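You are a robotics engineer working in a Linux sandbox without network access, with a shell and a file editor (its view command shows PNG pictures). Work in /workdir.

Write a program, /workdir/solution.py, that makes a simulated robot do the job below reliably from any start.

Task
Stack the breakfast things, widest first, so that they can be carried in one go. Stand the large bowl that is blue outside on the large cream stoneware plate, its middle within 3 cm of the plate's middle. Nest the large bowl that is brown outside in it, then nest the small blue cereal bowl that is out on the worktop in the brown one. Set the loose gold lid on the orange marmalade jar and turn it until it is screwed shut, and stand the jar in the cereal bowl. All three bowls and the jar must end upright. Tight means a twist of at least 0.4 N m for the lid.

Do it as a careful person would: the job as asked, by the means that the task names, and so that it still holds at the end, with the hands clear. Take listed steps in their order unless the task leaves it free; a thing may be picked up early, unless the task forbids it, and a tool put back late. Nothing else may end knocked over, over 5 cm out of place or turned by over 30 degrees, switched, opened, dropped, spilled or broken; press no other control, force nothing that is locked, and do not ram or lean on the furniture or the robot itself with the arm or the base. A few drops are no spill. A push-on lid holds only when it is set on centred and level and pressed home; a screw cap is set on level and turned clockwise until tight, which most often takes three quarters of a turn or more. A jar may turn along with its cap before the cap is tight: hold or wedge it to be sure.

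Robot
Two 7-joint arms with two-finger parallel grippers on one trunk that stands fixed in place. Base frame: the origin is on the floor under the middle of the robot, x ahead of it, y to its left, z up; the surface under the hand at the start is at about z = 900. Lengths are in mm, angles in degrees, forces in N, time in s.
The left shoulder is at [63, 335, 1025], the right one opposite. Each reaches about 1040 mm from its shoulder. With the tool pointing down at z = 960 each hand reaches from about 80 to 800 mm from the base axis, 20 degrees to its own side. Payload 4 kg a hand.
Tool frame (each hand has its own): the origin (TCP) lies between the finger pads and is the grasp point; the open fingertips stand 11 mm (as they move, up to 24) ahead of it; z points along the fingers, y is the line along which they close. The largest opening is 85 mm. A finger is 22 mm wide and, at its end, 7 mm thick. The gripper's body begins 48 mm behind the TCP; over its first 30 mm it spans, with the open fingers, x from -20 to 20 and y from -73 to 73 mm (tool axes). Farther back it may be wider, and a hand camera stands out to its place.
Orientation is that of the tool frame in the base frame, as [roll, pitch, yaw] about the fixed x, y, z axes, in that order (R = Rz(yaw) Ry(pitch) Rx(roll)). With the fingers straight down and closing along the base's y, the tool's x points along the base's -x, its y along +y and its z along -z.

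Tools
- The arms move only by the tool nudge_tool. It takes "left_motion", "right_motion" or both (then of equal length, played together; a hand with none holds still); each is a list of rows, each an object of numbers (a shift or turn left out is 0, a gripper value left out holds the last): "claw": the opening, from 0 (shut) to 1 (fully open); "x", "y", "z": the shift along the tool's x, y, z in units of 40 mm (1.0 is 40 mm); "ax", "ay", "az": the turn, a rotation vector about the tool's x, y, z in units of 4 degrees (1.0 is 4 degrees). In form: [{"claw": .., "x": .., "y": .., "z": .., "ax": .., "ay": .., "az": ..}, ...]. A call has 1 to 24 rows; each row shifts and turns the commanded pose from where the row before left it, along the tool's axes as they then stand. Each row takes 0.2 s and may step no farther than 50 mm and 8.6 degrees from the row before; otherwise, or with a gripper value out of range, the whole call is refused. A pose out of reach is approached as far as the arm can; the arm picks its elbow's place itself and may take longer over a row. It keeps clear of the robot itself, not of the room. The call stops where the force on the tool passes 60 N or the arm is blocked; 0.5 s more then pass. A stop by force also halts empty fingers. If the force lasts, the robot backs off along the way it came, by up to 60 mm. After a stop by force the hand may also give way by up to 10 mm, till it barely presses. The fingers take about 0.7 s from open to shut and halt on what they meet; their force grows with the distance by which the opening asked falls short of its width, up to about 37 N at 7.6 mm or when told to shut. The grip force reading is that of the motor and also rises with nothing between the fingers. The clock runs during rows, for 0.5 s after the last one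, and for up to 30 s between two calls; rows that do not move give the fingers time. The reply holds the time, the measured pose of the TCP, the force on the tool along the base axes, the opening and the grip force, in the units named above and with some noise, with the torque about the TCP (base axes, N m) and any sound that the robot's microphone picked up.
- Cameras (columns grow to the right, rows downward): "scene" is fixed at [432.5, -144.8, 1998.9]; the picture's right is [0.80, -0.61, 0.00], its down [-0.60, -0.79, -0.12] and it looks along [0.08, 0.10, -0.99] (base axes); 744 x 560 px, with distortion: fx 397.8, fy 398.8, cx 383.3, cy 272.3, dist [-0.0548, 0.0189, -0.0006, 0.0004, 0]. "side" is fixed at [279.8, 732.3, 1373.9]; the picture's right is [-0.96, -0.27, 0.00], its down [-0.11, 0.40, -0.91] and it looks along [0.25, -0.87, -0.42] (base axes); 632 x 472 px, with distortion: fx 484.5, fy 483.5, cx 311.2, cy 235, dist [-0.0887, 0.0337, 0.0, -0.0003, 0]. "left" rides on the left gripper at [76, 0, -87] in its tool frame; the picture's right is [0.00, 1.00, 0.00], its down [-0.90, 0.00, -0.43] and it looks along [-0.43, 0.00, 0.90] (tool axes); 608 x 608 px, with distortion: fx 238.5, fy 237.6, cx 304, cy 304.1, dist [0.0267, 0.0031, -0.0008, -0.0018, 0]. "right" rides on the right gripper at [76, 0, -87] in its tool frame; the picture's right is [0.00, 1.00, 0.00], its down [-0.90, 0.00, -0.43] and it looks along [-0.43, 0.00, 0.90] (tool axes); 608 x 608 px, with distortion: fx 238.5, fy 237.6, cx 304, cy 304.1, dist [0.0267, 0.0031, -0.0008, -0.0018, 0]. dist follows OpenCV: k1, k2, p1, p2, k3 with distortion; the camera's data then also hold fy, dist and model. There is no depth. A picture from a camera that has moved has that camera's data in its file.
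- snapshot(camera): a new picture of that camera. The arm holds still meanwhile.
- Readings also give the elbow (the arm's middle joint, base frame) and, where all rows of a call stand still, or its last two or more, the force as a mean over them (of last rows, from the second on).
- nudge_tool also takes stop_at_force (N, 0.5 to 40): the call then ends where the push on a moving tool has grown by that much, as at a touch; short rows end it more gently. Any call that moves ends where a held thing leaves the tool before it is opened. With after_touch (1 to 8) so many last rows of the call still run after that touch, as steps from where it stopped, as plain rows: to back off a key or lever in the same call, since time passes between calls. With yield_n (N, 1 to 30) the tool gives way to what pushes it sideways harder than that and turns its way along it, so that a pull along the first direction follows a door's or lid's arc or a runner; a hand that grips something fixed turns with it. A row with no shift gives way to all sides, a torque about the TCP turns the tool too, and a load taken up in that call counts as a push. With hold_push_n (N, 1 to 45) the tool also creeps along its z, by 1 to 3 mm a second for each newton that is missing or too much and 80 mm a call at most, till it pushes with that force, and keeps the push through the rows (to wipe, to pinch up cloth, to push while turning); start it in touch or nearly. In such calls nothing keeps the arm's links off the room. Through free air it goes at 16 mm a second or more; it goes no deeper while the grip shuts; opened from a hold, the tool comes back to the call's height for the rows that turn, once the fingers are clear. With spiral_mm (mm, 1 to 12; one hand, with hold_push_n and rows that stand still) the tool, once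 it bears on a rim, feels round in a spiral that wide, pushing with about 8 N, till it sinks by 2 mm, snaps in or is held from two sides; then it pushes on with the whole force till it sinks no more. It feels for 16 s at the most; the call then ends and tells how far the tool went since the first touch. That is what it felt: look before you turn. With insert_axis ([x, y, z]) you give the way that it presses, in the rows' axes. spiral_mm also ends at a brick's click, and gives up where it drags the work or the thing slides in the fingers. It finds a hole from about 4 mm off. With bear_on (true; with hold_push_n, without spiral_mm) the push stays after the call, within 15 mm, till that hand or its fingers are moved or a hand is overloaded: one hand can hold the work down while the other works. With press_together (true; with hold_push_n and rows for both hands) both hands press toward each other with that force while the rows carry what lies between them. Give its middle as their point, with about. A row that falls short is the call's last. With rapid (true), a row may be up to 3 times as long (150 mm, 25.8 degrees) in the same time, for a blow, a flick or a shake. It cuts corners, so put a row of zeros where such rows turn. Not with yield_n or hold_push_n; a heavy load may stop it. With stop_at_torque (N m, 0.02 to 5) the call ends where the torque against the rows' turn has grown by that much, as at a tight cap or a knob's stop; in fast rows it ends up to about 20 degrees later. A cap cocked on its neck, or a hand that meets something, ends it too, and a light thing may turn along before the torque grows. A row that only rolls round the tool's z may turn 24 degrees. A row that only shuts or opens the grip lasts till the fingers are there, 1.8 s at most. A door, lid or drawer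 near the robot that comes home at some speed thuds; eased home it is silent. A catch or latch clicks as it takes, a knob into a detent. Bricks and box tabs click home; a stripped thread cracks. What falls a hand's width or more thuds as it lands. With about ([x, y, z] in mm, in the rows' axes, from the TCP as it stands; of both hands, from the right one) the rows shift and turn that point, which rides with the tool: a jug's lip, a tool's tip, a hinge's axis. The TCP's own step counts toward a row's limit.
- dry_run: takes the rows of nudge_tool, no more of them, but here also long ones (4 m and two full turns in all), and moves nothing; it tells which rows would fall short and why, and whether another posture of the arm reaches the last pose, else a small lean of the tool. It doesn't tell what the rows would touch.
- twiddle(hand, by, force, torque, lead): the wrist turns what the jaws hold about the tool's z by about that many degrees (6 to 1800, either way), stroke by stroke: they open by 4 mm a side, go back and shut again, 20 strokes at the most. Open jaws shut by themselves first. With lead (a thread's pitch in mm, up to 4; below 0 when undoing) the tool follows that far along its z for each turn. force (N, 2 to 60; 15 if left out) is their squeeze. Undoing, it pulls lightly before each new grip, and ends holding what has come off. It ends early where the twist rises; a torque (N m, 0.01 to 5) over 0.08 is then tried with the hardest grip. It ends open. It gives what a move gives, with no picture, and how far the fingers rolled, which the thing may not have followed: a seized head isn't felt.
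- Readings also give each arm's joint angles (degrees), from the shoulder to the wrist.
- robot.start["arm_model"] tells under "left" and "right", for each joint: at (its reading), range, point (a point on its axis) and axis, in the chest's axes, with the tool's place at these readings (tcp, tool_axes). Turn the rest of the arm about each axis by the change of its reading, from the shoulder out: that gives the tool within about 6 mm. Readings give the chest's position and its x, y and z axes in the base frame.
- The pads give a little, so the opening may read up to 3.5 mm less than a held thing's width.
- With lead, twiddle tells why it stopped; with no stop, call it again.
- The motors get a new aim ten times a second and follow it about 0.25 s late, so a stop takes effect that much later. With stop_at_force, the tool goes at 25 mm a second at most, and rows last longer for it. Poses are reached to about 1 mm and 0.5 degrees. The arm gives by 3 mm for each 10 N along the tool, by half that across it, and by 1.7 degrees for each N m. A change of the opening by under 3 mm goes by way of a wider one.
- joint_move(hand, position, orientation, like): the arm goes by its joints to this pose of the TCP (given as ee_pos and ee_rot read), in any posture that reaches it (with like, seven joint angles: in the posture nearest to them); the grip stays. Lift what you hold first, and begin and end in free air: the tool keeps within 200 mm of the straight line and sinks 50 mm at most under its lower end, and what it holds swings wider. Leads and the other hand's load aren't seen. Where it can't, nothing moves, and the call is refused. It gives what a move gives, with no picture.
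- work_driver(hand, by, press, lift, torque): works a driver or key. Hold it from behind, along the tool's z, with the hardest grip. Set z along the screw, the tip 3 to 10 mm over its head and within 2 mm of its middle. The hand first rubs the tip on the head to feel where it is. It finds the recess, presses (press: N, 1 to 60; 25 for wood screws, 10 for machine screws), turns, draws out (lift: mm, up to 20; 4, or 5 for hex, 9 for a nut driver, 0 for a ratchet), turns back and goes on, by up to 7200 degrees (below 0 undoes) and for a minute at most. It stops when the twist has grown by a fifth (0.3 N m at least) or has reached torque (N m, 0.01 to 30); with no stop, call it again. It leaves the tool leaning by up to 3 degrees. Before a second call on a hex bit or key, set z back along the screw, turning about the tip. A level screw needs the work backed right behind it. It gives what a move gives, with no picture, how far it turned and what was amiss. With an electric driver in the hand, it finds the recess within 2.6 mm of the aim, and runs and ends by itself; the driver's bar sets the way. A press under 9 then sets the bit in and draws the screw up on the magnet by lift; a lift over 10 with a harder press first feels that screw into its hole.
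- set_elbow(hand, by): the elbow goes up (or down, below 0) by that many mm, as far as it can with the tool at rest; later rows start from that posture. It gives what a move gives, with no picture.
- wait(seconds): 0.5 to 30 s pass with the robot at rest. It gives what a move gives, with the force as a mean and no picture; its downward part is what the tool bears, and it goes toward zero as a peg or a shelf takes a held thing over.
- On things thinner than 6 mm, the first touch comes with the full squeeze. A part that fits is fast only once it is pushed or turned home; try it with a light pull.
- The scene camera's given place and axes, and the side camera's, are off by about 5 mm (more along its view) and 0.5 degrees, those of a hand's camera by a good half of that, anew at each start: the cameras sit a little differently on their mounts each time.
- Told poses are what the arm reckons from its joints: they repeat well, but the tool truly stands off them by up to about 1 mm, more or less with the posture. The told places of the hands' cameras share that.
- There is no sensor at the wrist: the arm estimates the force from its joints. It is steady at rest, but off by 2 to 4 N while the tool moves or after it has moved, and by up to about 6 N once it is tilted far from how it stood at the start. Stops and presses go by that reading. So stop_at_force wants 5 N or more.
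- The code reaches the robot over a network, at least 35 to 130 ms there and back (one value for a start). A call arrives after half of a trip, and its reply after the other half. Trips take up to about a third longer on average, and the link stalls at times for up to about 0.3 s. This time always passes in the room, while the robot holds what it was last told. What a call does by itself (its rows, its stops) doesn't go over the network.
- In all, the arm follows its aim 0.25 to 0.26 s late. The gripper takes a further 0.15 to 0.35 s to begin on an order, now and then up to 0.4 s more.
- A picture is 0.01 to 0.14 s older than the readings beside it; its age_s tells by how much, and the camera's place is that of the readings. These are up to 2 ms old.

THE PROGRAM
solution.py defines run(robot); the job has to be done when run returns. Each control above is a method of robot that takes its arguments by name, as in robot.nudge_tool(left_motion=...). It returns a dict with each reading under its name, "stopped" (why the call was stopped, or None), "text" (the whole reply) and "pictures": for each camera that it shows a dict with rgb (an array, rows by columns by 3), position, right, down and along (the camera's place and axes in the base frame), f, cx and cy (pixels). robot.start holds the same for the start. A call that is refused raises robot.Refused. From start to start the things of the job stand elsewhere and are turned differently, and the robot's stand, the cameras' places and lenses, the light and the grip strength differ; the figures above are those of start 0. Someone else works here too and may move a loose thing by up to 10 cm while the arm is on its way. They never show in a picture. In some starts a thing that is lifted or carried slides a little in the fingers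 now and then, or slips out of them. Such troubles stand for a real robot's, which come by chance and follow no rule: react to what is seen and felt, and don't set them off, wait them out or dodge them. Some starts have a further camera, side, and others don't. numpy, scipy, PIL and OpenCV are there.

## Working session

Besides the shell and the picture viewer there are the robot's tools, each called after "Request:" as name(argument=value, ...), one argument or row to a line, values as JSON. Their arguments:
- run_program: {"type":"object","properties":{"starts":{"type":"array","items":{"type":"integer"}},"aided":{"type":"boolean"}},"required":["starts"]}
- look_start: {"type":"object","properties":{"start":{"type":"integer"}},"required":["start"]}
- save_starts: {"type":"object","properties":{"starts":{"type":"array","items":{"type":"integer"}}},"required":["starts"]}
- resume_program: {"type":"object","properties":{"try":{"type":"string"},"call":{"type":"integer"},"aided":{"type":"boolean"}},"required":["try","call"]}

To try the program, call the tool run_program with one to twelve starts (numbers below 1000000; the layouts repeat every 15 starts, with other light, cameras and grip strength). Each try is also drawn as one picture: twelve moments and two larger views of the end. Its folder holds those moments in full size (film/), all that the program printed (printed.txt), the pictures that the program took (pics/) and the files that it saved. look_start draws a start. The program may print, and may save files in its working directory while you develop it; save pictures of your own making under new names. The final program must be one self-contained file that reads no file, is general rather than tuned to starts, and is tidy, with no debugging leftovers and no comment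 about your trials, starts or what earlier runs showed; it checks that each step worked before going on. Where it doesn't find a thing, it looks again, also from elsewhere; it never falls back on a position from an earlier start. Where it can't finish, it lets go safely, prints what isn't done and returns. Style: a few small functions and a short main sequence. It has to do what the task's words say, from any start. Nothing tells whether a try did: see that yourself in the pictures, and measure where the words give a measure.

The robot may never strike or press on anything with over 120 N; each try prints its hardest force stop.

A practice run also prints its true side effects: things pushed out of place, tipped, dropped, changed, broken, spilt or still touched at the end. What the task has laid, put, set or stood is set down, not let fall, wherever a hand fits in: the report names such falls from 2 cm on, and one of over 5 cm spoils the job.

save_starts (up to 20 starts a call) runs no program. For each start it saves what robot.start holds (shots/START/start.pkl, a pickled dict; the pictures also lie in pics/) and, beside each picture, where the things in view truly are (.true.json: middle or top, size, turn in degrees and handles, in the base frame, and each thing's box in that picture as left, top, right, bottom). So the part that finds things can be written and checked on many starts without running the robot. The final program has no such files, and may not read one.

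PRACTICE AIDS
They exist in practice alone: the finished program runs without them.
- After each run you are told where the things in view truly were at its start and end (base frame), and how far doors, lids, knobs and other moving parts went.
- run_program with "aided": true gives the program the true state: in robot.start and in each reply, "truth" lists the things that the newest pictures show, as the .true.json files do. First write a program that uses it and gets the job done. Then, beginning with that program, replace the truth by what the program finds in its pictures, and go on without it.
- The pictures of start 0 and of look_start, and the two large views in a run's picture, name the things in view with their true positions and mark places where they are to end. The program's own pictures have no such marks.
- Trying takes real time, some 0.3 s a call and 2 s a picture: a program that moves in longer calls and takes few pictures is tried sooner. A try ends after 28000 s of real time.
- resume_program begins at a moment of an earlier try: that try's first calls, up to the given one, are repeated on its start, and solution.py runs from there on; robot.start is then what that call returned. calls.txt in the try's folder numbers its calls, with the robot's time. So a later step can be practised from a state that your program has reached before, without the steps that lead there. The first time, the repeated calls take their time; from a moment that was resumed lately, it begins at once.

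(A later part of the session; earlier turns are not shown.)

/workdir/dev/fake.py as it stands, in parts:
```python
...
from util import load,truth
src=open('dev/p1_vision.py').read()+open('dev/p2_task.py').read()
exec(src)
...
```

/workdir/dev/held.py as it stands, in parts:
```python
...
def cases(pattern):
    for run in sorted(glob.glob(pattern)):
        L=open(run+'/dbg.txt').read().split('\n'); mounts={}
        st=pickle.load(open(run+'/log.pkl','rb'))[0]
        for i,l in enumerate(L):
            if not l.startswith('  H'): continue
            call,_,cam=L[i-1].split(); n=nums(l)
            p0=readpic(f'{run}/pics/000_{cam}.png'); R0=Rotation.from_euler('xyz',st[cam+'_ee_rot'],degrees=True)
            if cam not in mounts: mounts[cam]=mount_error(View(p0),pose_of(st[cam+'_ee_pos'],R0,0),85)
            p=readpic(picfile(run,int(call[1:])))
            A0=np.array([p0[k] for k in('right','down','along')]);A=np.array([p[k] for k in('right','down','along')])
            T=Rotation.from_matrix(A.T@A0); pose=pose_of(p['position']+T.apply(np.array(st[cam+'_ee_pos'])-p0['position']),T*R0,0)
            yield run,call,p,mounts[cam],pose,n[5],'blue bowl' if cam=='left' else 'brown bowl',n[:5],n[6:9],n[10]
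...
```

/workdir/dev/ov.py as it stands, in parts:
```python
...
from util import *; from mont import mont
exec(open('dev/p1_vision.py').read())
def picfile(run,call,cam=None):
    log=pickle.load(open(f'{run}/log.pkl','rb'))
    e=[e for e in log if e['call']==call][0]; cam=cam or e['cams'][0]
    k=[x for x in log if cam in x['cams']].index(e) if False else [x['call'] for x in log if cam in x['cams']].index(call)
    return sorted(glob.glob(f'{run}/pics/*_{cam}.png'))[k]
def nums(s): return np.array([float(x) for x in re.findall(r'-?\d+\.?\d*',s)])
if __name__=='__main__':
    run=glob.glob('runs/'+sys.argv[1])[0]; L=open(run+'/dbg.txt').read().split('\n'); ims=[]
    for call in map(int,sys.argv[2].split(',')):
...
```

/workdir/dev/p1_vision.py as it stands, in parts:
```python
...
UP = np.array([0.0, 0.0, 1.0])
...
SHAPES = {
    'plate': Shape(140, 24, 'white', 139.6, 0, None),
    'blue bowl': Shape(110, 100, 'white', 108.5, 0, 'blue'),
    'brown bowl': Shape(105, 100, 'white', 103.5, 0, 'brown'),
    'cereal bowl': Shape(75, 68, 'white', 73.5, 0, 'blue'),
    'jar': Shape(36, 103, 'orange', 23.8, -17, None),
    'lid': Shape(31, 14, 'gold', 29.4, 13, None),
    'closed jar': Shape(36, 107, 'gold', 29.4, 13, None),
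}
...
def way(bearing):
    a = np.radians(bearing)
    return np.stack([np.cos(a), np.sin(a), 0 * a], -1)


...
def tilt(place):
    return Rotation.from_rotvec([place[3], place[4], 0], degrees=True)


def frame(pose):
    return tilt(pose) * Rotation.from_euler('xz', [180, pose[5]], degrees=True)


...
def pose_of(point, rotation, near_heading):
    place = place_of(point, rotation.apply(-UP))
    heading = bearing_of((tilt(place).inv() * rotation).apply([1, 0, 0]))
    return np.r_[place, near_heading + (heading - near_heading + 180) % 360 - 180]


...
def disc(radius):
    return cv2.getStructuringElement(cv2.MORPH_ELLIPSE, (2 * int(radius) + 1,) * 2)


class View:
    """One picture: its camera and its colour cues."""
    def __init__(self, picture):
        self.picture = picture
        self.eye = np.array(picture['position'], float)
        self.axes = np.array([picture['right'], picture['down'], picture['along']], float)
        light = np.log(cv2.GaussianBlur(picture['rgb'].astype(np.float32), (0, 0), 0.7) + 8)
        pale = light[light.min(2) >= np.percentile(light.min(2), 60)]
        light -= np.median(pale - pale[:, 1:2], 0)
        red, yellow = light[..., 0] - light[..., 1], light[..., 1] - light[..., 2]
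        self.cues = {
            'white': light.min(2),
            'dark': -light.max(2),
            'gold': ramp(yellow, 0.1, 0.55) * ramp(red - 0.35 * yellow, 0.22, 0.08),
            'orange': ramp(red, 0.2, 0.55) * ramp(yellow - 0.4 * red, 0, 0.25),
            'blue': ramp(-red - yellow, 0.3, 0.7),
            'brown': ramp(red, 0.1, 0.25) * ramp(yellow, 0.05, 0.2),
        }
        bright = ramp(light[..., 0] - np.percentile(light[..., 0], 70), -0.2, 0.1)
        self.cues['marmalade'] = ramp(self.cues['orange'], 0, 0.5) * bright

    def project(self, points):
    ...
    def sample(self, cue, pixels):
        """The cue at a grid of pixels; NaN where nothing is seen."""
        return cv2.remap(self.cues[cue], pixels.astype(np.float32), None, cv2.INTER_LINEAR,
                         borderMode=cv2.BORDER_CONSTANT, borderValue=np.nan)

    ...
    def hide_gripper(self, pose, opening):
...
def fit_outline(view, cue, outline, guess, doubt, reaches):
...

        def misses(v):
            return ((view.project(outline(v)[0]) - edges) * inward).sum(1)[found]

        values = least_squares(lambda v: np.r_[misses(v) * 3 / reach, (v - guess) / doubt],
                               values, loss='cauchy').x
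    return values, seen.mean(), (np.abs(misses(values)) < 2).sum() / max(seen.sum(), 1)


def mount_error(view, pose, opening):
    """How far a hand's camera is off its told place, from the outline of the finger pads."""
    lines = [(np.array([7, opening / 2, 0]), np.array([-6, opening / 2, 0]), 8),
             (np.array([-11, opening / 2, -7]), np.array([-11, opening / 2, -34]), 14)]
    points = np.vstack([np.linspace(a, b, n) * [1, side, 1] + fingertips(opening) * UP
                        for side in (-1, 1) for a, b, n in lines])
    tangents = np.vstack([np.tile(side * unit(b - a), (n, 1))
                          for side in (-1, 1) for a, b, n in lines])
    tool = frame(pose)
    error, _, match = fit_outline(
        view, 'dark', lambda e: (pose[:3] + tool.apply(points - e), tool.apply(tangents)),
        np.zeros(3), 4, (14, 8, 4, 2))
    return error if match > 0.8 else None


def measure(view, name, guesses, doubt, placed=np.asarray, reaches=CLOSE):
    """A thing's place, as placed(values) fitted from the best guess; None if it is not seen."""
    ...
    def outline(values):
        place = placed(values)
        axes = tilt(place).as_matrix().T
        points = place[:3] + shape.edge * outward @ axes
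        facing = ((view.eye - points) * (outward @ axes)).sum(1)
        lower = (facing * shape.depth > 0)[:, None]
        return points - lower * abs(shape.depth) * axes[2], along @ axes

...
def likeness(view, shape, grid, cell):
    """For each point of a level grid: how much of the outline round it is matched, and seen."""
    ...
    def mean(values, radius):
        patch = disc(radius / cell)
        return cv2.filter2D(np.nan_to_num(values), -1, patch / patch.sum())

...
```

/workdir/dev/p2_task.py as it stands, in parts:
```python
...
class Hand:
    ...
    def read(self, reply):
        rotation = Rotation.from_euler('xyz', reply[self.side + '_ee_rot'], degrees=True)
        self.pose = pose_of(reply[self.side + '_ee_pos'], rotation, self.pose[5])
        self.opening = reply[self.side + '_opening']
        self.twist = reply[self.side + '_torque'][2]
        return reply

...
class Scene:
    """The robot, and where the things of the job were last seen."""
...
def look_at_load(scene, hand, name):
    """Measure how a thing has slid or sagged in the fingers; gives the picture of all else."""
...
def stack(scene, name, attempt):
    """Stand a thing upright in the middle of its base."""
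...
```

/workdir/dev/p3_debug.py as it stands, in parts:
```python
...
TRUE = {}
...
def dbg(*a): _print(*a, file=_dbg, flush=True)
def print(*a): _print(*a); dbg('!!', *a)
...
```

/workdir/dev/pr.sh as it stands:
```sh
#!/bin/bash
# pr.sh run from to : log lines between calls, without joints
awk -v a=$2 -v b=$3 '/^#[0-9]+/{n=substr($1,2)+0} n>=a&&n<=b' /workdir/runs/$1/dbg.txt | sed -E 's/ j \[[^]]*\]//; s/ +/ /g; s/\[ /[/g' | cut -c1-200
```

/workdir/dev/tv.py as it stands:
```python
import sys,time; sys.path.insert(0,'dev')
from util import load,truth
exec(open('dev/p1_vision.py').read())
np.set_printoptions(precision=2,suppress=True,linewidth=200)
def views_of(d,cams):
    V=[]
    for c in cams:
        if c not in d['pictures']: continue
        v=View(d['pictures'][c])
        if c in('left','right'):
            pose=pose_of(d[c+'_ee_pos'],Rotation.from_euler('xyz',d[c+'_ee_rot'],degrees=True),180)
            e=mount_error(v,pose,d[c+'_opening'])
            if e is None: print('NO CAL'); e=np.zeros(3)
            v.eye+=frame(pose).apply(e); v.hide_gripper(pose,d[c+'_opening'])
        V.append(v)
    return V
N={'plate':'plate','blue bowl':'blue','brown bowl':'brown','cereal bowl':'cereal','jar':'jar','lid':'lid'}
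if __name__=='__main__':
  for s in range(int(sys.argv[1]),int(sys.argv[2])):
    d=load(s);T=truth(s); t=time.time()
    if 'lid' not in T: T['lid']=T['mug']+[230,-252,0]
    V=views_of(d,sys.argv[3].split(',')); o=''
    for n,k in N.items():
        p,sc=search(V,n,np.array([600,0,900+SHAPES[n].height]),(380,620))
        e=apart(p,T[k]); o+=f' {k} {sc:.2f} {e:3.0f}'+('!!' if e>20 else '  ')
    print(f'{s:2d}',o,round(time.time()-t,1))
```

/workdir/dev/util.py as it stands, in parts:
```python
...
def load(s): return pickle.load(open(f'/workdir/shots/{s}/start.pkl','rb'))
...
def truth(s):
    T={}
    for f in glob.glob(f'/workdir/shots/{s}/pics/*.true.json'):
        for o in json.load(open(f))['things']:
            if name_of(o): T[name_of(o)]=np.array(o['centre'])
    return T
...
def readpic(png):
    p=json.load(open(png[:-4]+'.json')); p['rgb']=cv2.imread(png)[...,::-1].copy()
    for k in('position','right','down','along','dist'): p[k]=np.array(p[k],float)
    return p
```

```bash
cd /workdir && cat > dev/cases.py <<'E'
# gathers every measure call of aided runs: python3 dev/cases.py 'runs/010*' ... -> tmp/cases.pkl
import sys,time; sys.path.insert(0,'dev')
from ov import *
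exec(open('dev/p1_vision.py').read()+open('dev/p2_task.py').read())
np.set_printoptions(precision=1,suppress=True,linewidth=200)
def cases(pattern):
    for run in sorted(glob.glob(pattern)):
        L=open(run+'/dbg.txt').read().split('\n'); mounts={}; op={'left':85,'right':85}
        st=pickle.load(open(run+'/log.pkl','rb'))[0]
        for i,l in enumerate(L):
            m=re.match(r'#\d+ \S+ ([lr]) .* o (\S+) (\S+) j',l)
            if m: op['left' if m[1]=='l' else 'right']=float(m[2])
            m=re.match(r'#(\d+) snap (left|right)',l)
            if not m: continue
            call,cam=int(m[1]),m[2]; items=[]; k=i+1
            while L[k].startswith('    '):
                m=re.match(r'\s+([MH]) ([a-z ]+) \[(.*?)\] -> (None|\[.*?\]).*TRUE \[(.*?)\] top (\S+) tilt (\S+)',L[k])
                if m and not any(it['name']==m[2] for it in items): items.append(dict(held=m[1]=='H' or ('010_' in run and k==i+1),name=m[2],last=nums(m[3]),centre=nums(m[5]),tilt=float(m[7])))
                k+=1
            if not items: continue
            p0=readpic(f'{run}/pics/000_{cam}.png'); R0=Rotation.from_euler('xyz',st[cam+'_ee_rot'],degrees=True)
            if cam not in mounts: mounts[cam]=mount_error(View(p0),pose_of(st[cam+'_ee_pos'],R0,0),85)
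            f=picfile(run,call); p=readpic(f)
            A0=np.array([p0[k] for k in('right','down','along')]);A=np.array([p[k] for k in('right','down','along')])
            T=Rotation.from_matrix(A.T@A0); pose=pose_of(p['position']+T.apply(np.array(st[cam+'_ee_pos'])-p0['position']),T*R0,0)
            yield dict(run=run[5:],call=call,file=f,cam=cam,mount=mounts[cam],pose=pose,opening=op[cam],items=items)
class FH:
    def __init__(s,c): s.c=c; s.pose=c['pose']; s.opening=c['opening']; s.side=c['cam']
    def view(s):
        v=View(readpic(s.c['file'])); v.eye+=frame(s.pose).apply(s.c['mount']); v.hide_gripper(s.pose,s.opening); return v
def err(it,pl):
    return pl[:3]-tilt(pl).apply((7 if it['name']=='closed jar' else SHAPES[it['name']].height/2)*UP)-it['centre']-[.0,0,.5*(it['name']=='jar')]
def draw(v,name,pl,txt=''):
    im=v.picture['rgb'][...,::-1].copy(); im[np.isnan(v.cues['white'])]//=2
    for q in v.project(pl[:3]+tilt(pl).apply(SHAPES[name].edge*way(np.arange(0,360,3)))): cv2.circle(im,tuple(np.round(q).astype(int).tolist()),1,(0,0,255),-1)
    cv2.putText(im,txt,(5,25),0,0.7,(0,255,255),2); return im
if __name__=='__main__':
    C=[c for p in sys.argv[1:] for c in cases(p)]; pickle.dump(C,open('tmp/cases.pkl','wb')); print(len(C))
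    print({(c['run'],c['cam']):c['mount'] for c in C})
E
python3 - <<'E'
s=open('dev/p1_vision.py').read()
old=s[s.index("        def misses(v):"):s.index("def mount_error")]
new='''        def misses(v):
            return ((view.project(outline(v)[0]) - edges) * inward).sum(1)[found]

        def residuals(v):
            miss = misses(v) * 3 / reach
            return np.r_[np.sign(miss) * np.sqrt(np.log1p(miss ** 2)), (v - guess) / doubt]

        values = least_squares(residuals, values, ftol=1e-4).x
    return values, seen.mean(), (np.abs(misses(values)) < 2).sum() / max(seen.sum(), 1)


'''
open('dev/p1_vision.py','w').write(s.replace(old,new))
E
python3 dev/cases.py 'runs/010*'
cat > tmp/c1.py <<'E'
import sys,time; sys.path.insert(0,'dev')
from cases import *
import cases as K
C=pickle.load(open('tmp/cases.pkl','rb')); _f=K.fit_outline; Q=[]
def f(*a):
    r=_f(*a); Q.append(r); return r
K.fit_outline=f; ims=[]; E={}
for c in C:
    it=c['items'][0]
    if not it['held']: continue
    sc=K.Scene.__new__(K.Scene); sc.places={i['name']:i['last'] for i in c['items']}; Q.clear(); t=time.time()
    try: v=K.look_at_load(sc,FH(c),it['name'])
    except Trouble: print(c['run'],c['call'],it['name'],'FAIL',[(int(q[1]*100),int(q[2]*100)) for q in Q]); continue
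    pl=sc.places[it['name']]; e=err(it,pl); E.setdefault(it['name'],[]).append(np.r_[e,np.hypot(*pl[3:])-it['tilt'],time.time()-t])
    if abs(e).max()>4 or abs(np.hypot(*pl[3:])-it['tilt'])>4: print(c['run'],c['call'],it['name'],e,pl[3:],it['tilt'],[(int(q[1]*100),int(q[2]*100)) for q in Q])
    for b in c['items'][1:]:
        Q.clear(); pl=K.measure(v,b['name'],[b['last']],[10,10,.3,.2,.2])
        print('   base',c['run'],c['call'],b['name'],err(b,b['last']),None if pl is None else err(b,pl),[(int(q[1]*100),int(q[2]*100)) for q in Q])
for k,v in E.items(): print(k,len(v),np.mean(v,0),np.std(v,0))
E
python3 tmp/c1.py
```

```text
228
{('010_start1', 'left'): array([-0.7,  2.5, -1.3]), ('010_start1', 'right'): array([ 3.1, -1.2,  0.3]), ('010_start2', 'left'): array([-2.6,  2.2,  3.2]), ('010_start2', 'right'): array([-1.5, -0.1, -1.3]), ('010_start3', 'left'): array([-0.7,  2.6,  3.9]), ('010_start3', 'right'): array([ 0.4,  0.1, -0.7]), ('010_start4', 'left'): array([-1.2,  0.6, -3.1]), ('010_start4', 'right'): array([  3.9,   1.3, -10.4]), ('010_start5', 'left'): array([-2.5,  3.1, -1.5]), ('010_start5', 'right'): array([1.1, 3.2, 4.4]), ('010_start6', 'left'): array([-0.3,  0.1, -0.1]), ('010_start6', 'right'): array([-1. , -0.6,  1.7])}
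   base 010_start1 15 plate [1. 0. 0.] [ 1.5 -1.8  0.1] [(43, 98)]
010_start1 34 brown bowl [4.7 6.7 8.9] [-0.9  9.6] 13.0 [(19, 82), (25, 87), (33, 72), (35, 73), (34, 78), (43, 44), (61, 25), (65, 19), (60, 9)]
   base 010_start1 36 blue bowl [ 1.6 -1.1  1.8] [2.2 2.4 1.7] [(32, 100)]
010_start2 13 blue bowl [ 4.5 -1.8 -0.7] [0.3 0.9] 1.0 [(28, 76), (37, 80), (38, 78), (39, 89), (40, 91), (51, 37), (69, 30), (71, 30), (70, 14)]
010_start2 15 blue bowl [ 4.  -1.2 -1.2] [-0.4 -0.5] 1.0 [(28, 64), (39, 93), (39, 93), (39, 93), (39, 93), (49, 38), (62, 28), (69, 31), (62, 18)]
   base 010_start2 15 plate [ 1. -3.  0.] [ 0.8 -0.7 -0.3] [(45, 94)]
010_start2 17 blue bowl [ 4.6 -1.3 -0.9] [0.  0.1] 0.0 [(26, 75), (30, 70), (39, 93), (39, 93), (39, 93), (43, 48), (62, 28), (65, 26), (72, 22)]
   base 010_start2 49 blue bowl [ 1.8 -0.3 -0.4] [ 2.2  1.7 -0.4] [(35, 83)]
   base 010_start3 40 plate [-1. -2.  0.] [-1.6 -2.9 -0.3] [(42, 100)]
   base 010_start4 15 plate [-1.  0.  0.] [-2.4 -1.6 -0.2] [(43, 100)]
   base 010_start4 36 blue bowl [-1.7 -1.7 -0.1] [ 0.8 -0.7 -0.1] [(37, 86)]
   base 010_start4 87 brown bowl [ 0.6 -1.2  0.2] [-3.  -0.9  0.1] [(45, 100)]
   base 010_start4 127 jar [-1.5  1.1  0. ] [-1.4 -1.4 -0.4] [(100, 88)]
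010_start4 189 closed jar [-1.8  1.1 -3.6] [ 1.  -0.3] 6.0 [(67, 100), (67, 100)]
   base 010_start4 189 cereal bowl [-2.3 -1.3  0.3] None [(0, 0)]
010_start4 213 closed jar [-1.9  0.6 -3.9] [1.9 3.9] 0.0 [(67, 100), (67, 100)]
010_start4 215 closed jar [-2.2  0.  -4.2] [ 0.4 -0.2] 4.0 [(67, 100), (67, 100)]
   base 010_start4 215 cereal bowl [-2.6  8.1 -6. ] None [(0, 0)]
   base 010_start4 241 cereal bowl [-0.6  4.1 -6. ] None [(0, 0)]
010_start4 265 closed jar [-2.4  0.8 -3.5] [2.7 4.8] 0.0 [(67, 100), (67, 100)]
010_start4 267 closed jar [-1.5  1.3 -4.5] [0.8 0.3] 6.0 [(66, 100), (66, 100)]
   base 010_start4 267 cereal bowl [ 1.4  9.1 -6. ] None [(0, 0)]
   base 010_start4 293 cereal bowl [ 0.4  8.1 -6. ] None [(0, 0)]
   base 010_start4 319 cereal bowl [-0.6  7.1 -6. ] [-0.3 -0.5 -6. ] [(23, 100)]
   base 010_start5 32 plate [-4. -1.  0.] [-1.7 -2.5 -0.1] [(41, 100)]
   base 010_start5 72 blue bowl [-0.7 -2.4  0.2] [-0.5 -0.1  0.1] [(39, 91)]
   base 010_start5 98 brown bowl [ 0.3 -0.8 -0.6] [-1.5 -2.3 -0.5] [(42, 98)]
   base 010_start5 138 jar [-0.4  0.1  0. ] [-1.  -1.6 -0. ] [(100, 90)]
010_start5 198 closed jar [-1.   0.2 -2.8] [3.2 6.1] 1.0 [(67, 91), (67, 91)]
010_start5 200 closed jar [-1.4 -0.2 -2.9] [0.8 0.8] 8.0 [(68, 100), (68, 100)]
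   base 010_start5 200 cereal bowl [-2.1 -1.7  1.1] None [(0, 0)]
010_start5 224 closed jar [-1.4  0.1 -2. ] [1.1 7.7] 0.0 [(66, 96), (66, 96)]
010_start5 226 closed jar [-1.9 -0.5 -2.4] [ 0.5 -0.3] 8.0 [(66, 100), (66, 100)]
   base 010_start5 226 cereal bowl [ -2.3  10.2 -12. ] None [(0, 0)]
   base 010_start5 252 cereal bowl [ -3.3  12.2 -12. ] None [(0, 0)]
010_start5 255 closed jar [-1.7  0.1 -2.4] [0.3 0.5] 5.0 [(65, 100), (65, 100)]
   base 010_start6 21 plate [-3.  2.  0.] [-0.3 -1.  -0.3] [(43, 100)]
010_start6 63 brown bowl FAIL [(20, 91), (25, 83), (25, 83), (31, 50), (33, 50), (36, 47), (62, 5), (68, 18), (63, 18)]
   base 010_start6 65 blue bowl [ 0.2 -1.7 -0.1] [ 0.1  1.3 -0.2] [(35, 100)]
   base 010_start6 103 brown bowl [0.4 1.4 1.3] [ 0.  -0.9  1.1] [(44, 98)]
   base 010_start6 145 jar [ 0.2 -1.5  0. ] [ 1.  -1.1 -0. ] [(100, 92)]
010_start6 210 closed jar [ 0.4 -1.6 -2.7] [-0.2 -1. ] 7.0 [(67, 100), (67, 100)]
   base 010_start6 210 cereal bowl [-0.3 -0.3  0.5] None [(0, 0)]
   base 010_start6 236 cereal bowl [ -0.8  11.8 -10. ] [  2.3  -2.7 -10. ] [(26, 100)]
blue bowl 28 [ 0.8 -2.  -0.  -0.1  0.5] [1.5 0.6 0.9 0.4 0. ]
brown bowl 25 [ 1.4  1.2  0.6 -0.3  0.5] [1.2 1.6 1.9 0.8 0. ]
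cereal bowl 12 [ 1.1 -2.7 -2.2 -0.9  0.5] [1.1 0.8 1.  0.6 0. ]
jar 9 [-0.7 -0.7 -1.1 -0.1  0.1] [0.8 1.3 1.  0.6 0. ]
lid 12 [-0.6 -1.1 -1.3  0.4  0.1] [1.1 0.6 0.7 1.2 0. ]
closed jar 36 [-1.2  0.1 -2.8 -0.   0.1] [1.  1.  0.8 3.7 0. ]
```

```bash
cd /workdir && python3 dev/ov.py 010_start6 38,42,63,65,103,210
```

```text
(no output)
```

View /workdir/tmp/ov.png

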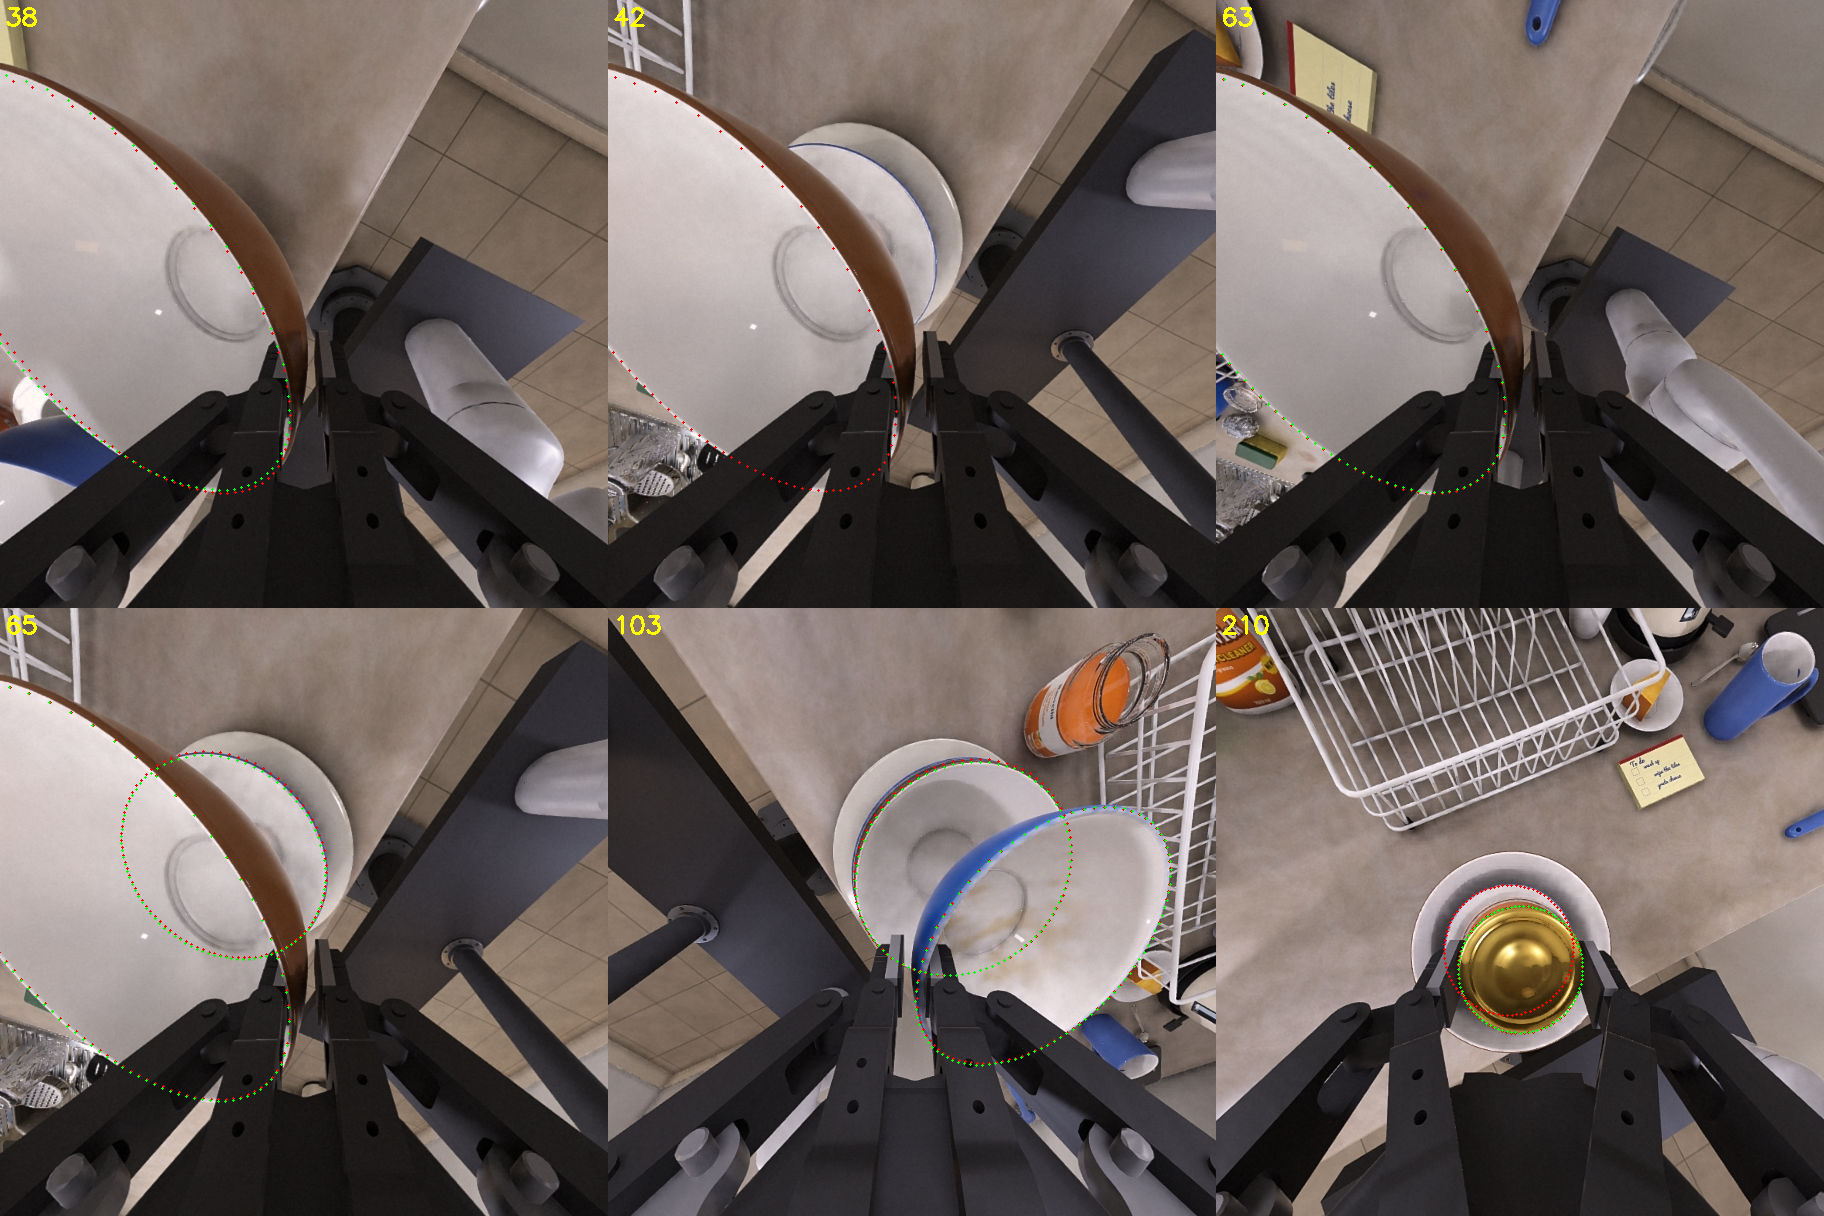

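```bash
cd /workdir && for s in 4 5; do grep -E 'turn_lid|PROOF' runs/010_start$s/dbg.txt | grep -v 'move<' | sed -E 's/ j \[[^]]*\]//; s/ +/ /g' | cut -c1-150 | awk '/PROOF/{print;p=1;next} !p{print}'; done; dev/pr.sh 010_start4 100 140 | grep -v '^ S \|snap\|move<travel' | cut -c1-170
```

```text
#154 258.4 l grip<turn_lid [ 517.8 243.4 1013.8] F [ 3. -0.5 -0.2] Tz 0.08 o 60.8 37.5 
#155 261.9 l turn_lid<screw_shut [ 517.6 244.4 1012.7] F [-0.2 1. 2.6] Tz 0.09 o 60.8 37.2 
#156 264.0 l grip<turn_lid [ 517.3 245.1 1012.5] F [ 0.3 -0.3 -0.6] Tz 0.09 o 73.5 0.0 
#157 266.6 l turn_lid<screw_shut [ 517.9 244. 1012. ] F [ 0.1 0. -1.2] Tz -0.08 o 73.5 0.0 
#158 268.3 l grip<turn_lid [ 517.9 244. 1012.5] F [ 1.2 -0.1 1.5] Tz -0.07 o 60.8 37.5 
#159 271.9 l turn_lid<screw_shut [ 517.2 245.2 1011.6] F [-1.1 2.6 3.5] Tz 0.06 o 60.8 37.5 
#160 273.5 l grip<turn_lid [ 516.8 244.5 1011.5] F [ 0.5 -0.4 -0.2] Tz 0.06 o 72.8 0.1 
#161 275.6 l turn_lid<screw_shut [ 517.5 244. 1010. ] F [ 1.9 -1.4 -1.6] Tz 0.04 o 72.8 0.0 
#162 277.4 l grip<turn_lid [ 518. 244.1 1010.9] F [ 1.1 -1.9 1.9] Tz 0.06 o 60.8 38.2 
#163 281.1 l turn_lid<screw_shut [ 516.9 244.9 1009.8] F [-0.1 0.3 -0.4] Tz -0.29 o 60.8 37.5 stopped in row 15 (left hand): the torque grew by the am
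#164 282.3 l turn_lid<screw_shut [ 517. 244.8 1009.8] F [ 1. -0.8 -0.4] Tz -0.02 o 60.8 37.5 
PROOF -15.00008726650691 [-0.17, 0.05, -0.02] [0.14, 0.24, -0.6]
PROOF -15.600174533146713 [-0.3, 0.15, 0.33] [0.23, 0.22, -0.95]
PROOF -16.200174533146736 [-0.11, 0.2, 0.58] [0.14, 0.2, -1.26]
PROOF -16.599999999999994 [-0.21, 0.38, 0.8] [0.2, 0.14, -1.38]
PROOF -17.700349066559284 [-0.11, 0.31, 0.77] [0.14, -0.03, -1.53]
PROOF -18.50017453314672 [0.13, 0.1, 0.81] [0.04, 0.1, -1.44]
PROOF -19.60078540175209 [0.37, 0.11, 0.74] [-0.04, 0.23, -1.32]
PROOF -20.50017453314672 [0.17, 0.12, 0.74] [-0.1, 0.45, -1.14]
#165 275.1 l grip<turn_lid [ 407.3 257.3 1016.8] F [4.1 0.1 0.5] Tz -0.05 o 60.1 37.9 
#166 278.6 l turn_lid<screw_shut [ 407.3 257.3 1015.8] F [ 1.6 -1.7 2.7] Tz 0.13 o 60.1 38.2 
#167 279.8 l grip<turn_lid [ 406.7 257.9 1014. ] F [0.5 0.7 0.5] Tz 0.04 o 71.9 0.0 
#168 281.5 l turn_lid<screw_shut [ 406.8 257.1 1015.1] F [ 1.3 -0.2 1.8] Tz -0.03 o 71.9 0.0 
#169 283.4 l grip<turn_lid [ 407.4 257.4 1015.8] F [3.4 0.7 3.5] Tz 0.04 o 61.1 39.0 
#170 287.1 l turn_lid<screw_shut [ 407.6 256.9 1015.1] F [2.8 0. 5.1] Tz -0.04 o 61.1 39.1 
#171 288.8 l grip<turn_lid [ 407.8 256.8 1015.1] F [0.1 0.6 0.7] Tz -0.09 o 73.2 0.0 
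#172 290.8 l turn_lid<screw_shut [ 406.8 257.6 1013.3] F [0. 0.5 0.8] Tz 0.01 o 73.2 0.0 
#173 292.6 l grip<turn_lid [ 407.5 257.5 1013.8] F [1.8 0.5 2.7] Tz 0.01 o 60.1 39.2 
#174 296.2 l turn_lid<screw_shut [ 407.1 257.1 1012.9] F [1.2 0.8 2.7] Tz -0.34 o 60.1 38.5 stopped in row 14 (left hand): the torque grew by the amou
#175 297.4 l turn_lid<screw_shut [ 407.2 257. 1012.9] F [1.4 0.7 2.4] Tz -0.1 o 60.1 38.4 
PROOF -10.300000000000011 [-0.12, 0.34, -0.1] [0.01, -0.26, 0.09]
PROOF -10.900000000000006 [-0.21, 0.22, 0.09] [0.09, -0.24, 0.24]
PROOF -11.300000000000011 [-0.1, 0.19, 0.37] [-0.09, -0.04, -0.14]
PROOF -11.900000000000006 [-0.07, 0.28, 0.62] [0.22, -0.23, -0.31]
PROOF -13.199999999999989 [-0.15, 0.23, 0.54] [0.18, -0.21, -0.21]
PROOF -14.099912733493085 [0.01, -0.07, 0.52] [0.15, 0.12, -0.25]
PROOF -15.099999999999994 [-0.01, 0.06, 0.7] [0.1, -0.08, -0.54]
PROOF -15.900000000000006 [-0.18, 0.2, 0.76] [0.15, -0.41, -0.39]
#100 169.7 l move<pick_up [666.8 45.7 1017. ] F [1.5 -0.6 -1. ] Tz 0.18 o 85.1 0.1 
#101 171.1 l feel<<genexpr> [673.5 43.3 1001.9] F [1.4 -0.3 -0.9] Tz 0.16 o 85.1 0.0 
#102 173.0 l grip<pick_up [672.9 42.1 1005.4] F [-2.2 1.1 1.3] Tz -0.05 o 55.7 37.5 
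#103 174.0 l move<carry [672.9 44.7 1018.4] F [-2. 3.6 -6.5] Tz -0.08 o 55.3 36.1 
 M jar [678.2 43.7 1012.5 0.6 0.5] -> [679.1 42.3 1013.7 0.4 -0.3] seen 0.92 match 1.00 TRUE [681 42 964] top 1015.5 tilt 1 yaw -88.0
#105 175.3 l move<carry [672.7 45.3 1037. ] F [-2.4 3. -7.7] Tz -0.01 o 55.3 35.6 
 M jar [678.9 42.9 1032.3 0.5 -0.1] -> [679. 42.8 1032.2 0.6 -0.2] seen 0.95 match 1.00 TRUE [680 43 982] top 1033.5 tilt 1 yaw -88.0
#107 179.1 l move<carry [513. 240.4 1037.7] F [1. -0.7 -6.5] Tz 0.14 o 55.3 35.8 
#108 180.3 l move<carry [510. 241.3 1035.9] F [1.5 -0.6 -6. ] Tz 0.13 o 55.3 36.2 
 M jar [516.3 238.8 1031.1 0.1 -0.4] -> [515.9 238.7 1031.6 -0.1 -0.5] seen 0.92 match 0.90 TRUE [518 238 982] top 1033.5 tilt 1 yaw -88.0
#110 181.7 l move<carry [511.7 241.8 1024.7] F [0.1 -0.1 -4.1] Tz 0.25 o 55.3 35.8 
#111 183.7 l feel<lower [510.6 241.1 1006.4] F [0.6 1. -3.9] Tz 0.04 o 55.3 35.3 TOUCH 
#112 185.1 l grip<let_go [511.3 241. 1006.4] F [1.6 0.2 -1.5] Tz 0.01 o 84.7 0.0 
#113 187.3 l move<let_go [484.9 255.1 1071.8] F [1. 0.3 -1. ] Tz 0.06 o 84.7 0.1 
 M jar [516.5 238.5 1002.1 0. 0.1] -> [517.5 239.1 996.9 0. 0.1] seen 1.00 match 0.71 TRUE [519 238 951] top 1002.5 tilt 0 yaw -88.0
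 M lid [681. 181. 914. 0. 0.] -> [679.1 179.5 914.1 -0.2 0.1] seen 1.00 match 1.00 TRUE [680 180 907] top 914.0 tilt 0 yaw -90.0
#119 197.3 l move<pick_up [679.1 179.6 933.1] F [0.5 -0.2 -0.3] Tz 0.19 o 84.7 0.0 
#120 198.5 l feel<<genexpr> [679.2 179.9 921.1] F [0.5 0.1 -0.8] Tz 0.17 o 84.7 0.0 
#121 200.4 l grip<pick_up [679.3 178.7 921. ] F [0. 0.2 -0.4] Tz 0.07 o 60.0 36.8 
#122 201.4 l move<carry [679.3 179.1 941.4] F [-0.2 0.4 -1.9] Tz -0.04 o 60.0 37.7 
 M lid [679.1 179.9 934.5 -0.2 0.1] -> [678.6 179.7 932.9 -0.6 0.9] seen 0.72 match 1.00 TRUE [680 180 927] top 934.0 tilt 0 yaw -90.0
#124 204.2 l move<carry [679.4 179.5 1055.4] F [0.7 0.1 -0.5] Tz -0.09 o 60.0 37.5 
 M lid [678.7 180.1 1046.9 -0.6 0.9] -> [678.7 179.5 1046.1 -1.5 0.9] seen 0.72 match 0.99 TRUE [680 181 1041] top 1048.0 tilt 0 yaw -90.0
#126 207.2 l move<carry [491. 167.6 1109.9] F [1.6 -1.5 -0.5] Tz 0.08 o 60.0 37.4 
 M lid [490.3 167.6 1100.6 -1.6 1. ] -> [490. 167.4 1100.7 -1.2 0.7] seen 0.73 match 0.98 TRUE [492 169 1096] top 1103.0 tilt 0 yaw -85.0
 M jar [517.5 239.1 1003. 0. 0. ] -> [517.7 236.8 1000.2 -0. 0. ] seen 1.00 match 0.88 TRUE [519 238 951] top 1002.5 tilt 0 yaw -88.0
#128 209.8 l move<carry [518.8 236.2 1110.3] F [-0.2 -0.3 -0.7] Tz -0.05 o 60.0 37.4 
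#129 211.6 l move<carry [518.5 237.3 1043.1] F [0.9 -1. -0.8] Tz 0.2 o 60.0 37.2 
 M lid [517.7 237.3 1033.9 -0. -0.1] -> [517.7 237.6 1034. -0.7 0.3] seen 0.73 match 0.97 TRUE [519 239 1029] top 1036.0 tilt 1 yaw -85.0
#131 212.9 l move<carry [517.9 235.8 1032.8] F [1.3 -0.7 0.1] Tz 0.19 o 60.0 37.7 
#132 214.7 l feel<lower [518.3 235.7 1016.9] F [0.9 -0.2 -0.9] Tz 0.04 o 60.0 37.4 TOUCH 
#133 215.9 l grip<let_go [518.2 235.8 1016.9] F [-0.1 -0.2 -1.1] Tz -0.01 o 85.1 0.0 
#134 217.7 l move<let_go [516.9 233.7 1071.8] F [0. 0. -1.9] Tz -0.06 o 85.1 0.0 
 M lid [517.7 236.8 1006.2 -0. 0. ] -> [518.9 237.9 1007.9 -0.3 -0.1] seen 1.00 match 0.99 TRUE [520 239 1002] top 1009.0 tilt 0 yaw -85.0
 M closed jar [518.9 237.9 1007.9 -0.3 -0.1] -> [518.7 240.8 1007.5 -0.3 -0.1] seen 1.00 match 1.00 TRUE [520 239 1002] top 1009.0 tilt 0 yaw -85.0
```

```bash
cd /workdir && cat > tmp/l1.py <<'E'
import sys; sys.path.insert(0,'dev')
from tv import *
import tv
def maps(V,name,mode):
    shape=SHAPES[name]; cell=3.;x,y=np.meshgrid(np.arange(-400,400,cell),np.arange(-660,660,cell)); grid=np.array([600,0,900+shape.height])+np.stack([x,y,0*x],-1)
    M=[];S=[]
    for v in V:
        m,s=likeness(v,shape,grid,cell)
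        if mode:
            cue=np.nan_to_num(v.sample('gold',v.project(grid))); k=disc(60/cell).astype(np.float32); k[7:-7,7:-7]-=disc(39/cell); m=m-mode*cv2.filter2D(cue,-1,k/k.sum())
        M.append(m);S.append(s)
    return grid,sum(0.7*cv2.dilate(m,np.ones((5,5)))+0.3*m for m in M)/(sum(S)+.2)
for s in range(20):
    d=load(s);T=truth(s)
    if 'lid' not in T: T['lid']=T['mug']+[230,-252,0]
    V=views_of(d,['scene','left','right']); o=''
    for mode in (0,1,2):
        g,sc=maps(V,'lid',mode); near=np.hypot(*(g[...,:2]-T['lid'][:2]).transpose(2,0,1))<25; f=np.where(np.hypot(*(g[...,:2]-T['lid'][:2]).transpose(2,0,1))<45,0,sc); b=np.unravel_index(f.argmax(),f.shape)
        o+=f' | {sc[near].max():.2f} false {f.max():.2f} {g[b][:2].astype(int)}'
    print(s,o)
E
python3 tmp/l1.py
```

```text
0  | 0.89 false 0.57 [671 345] | 0.89 false 0.40 [ 707 -495] | 0.89 false 0.38 [ 707 -498]
1  | 0.63 false 0.50 [ 734 -453] | 0.63 false 0.49 [ 734 -453] | 0.63 false 0.47 [ 734 -456]
2  | 0.79 false 0.60 [ 782 -396] | 0.79 false 0.59 [ 782 -396] | 0.79 false 0.58 [ 782 -396]
3  | 0.89 false 0.50 [620 342] | 0.88 false 0.49 [ 674 -516] | 0.88 false 0.49 [ 674 -516]
4  | 0.84 false 0.64 [ 779 -435] | 0.83 false 0.59 [ 779 -438] | 0.82 false 0.54 [ 782 -441]
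5  | 0.89 false 0.54 [659 387] | 0.89 false 0.37 [ 518 -369] | 0.89 false 0.30 [ 518 -369]
6  | 0.87 false 0.47 [ 566 -369] | 0.87 false 0.40 [ 566 -366] | 0.87 false 0.34 [ 722 -456]
7  | 0.80 false 0.48 [749 420] | 0.79 false 0.42 [ 740 -462] | 0.79 false 0.41 [ 740 -462]
8  | 0.81 false 0.53 [974 255] | 0.81 false 0.38 [ 716 -471] | 0.80 false 0.33 [ 737 -474]
9  | 0.69 false 0.48 [617 402] | 0.69 false 0.41 [ 656 -444] | 0.68 false 0.39 [ 656 -444]
10  | 0.88 false 0.56 [ 668 -447] | 0.88 false 0.54 [ 668 -447] | 0.87 false 0.53 [ 668 -447]
11  | 0.89 false 0.51 [938 207] | 0.89 false 0.42 [ 602 -507] | 0.89 false 0.37 [ 734 -501]
12  | 0.89 false 0.54 [614 396] | 0.88 false 0.45 [ 674 -453] | 0.88 false 0.44 [ 674 -453]
13  | 0.82 false 0.60 [ 782 -399] | 0.82 false 0.57 [ 782 -402] | 0.82 false 0.56 [ 782 -402]
14  | 0.85 false 0.57 [683 345] | 0.85 false 0.44 [683 345] | 0.85 false 0.38 [ 737 -522]
15  | 0.80 false 0.50 [674 336] | 0.80 false 0.43 [ 725 -537] | 0.80 false 0.40 [ 725 -537]
16  | 0.66 false 0.48 [ 605 -459] | 0.65 false 0.41 [ 737 -447] | 0.65 false 0.37 [ 737 -450]
17  | 0.81 false 0.57 [728 465] | 0.81 false 0.47 [ 776 -408] | 0.81 false 0.45 [ 776 -408]
18  | 0.89 false 0.50 [ 548 -501] | 0.89 false 0.43 [ 548 -504] | 0.89 false 0.36 [ 548 -504]
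19  | 0.73 false 0.56 [719 399] | 0.73 false 0.37 [ 776 -447] | 0.72 false 0.32 [ 776 -447]
```

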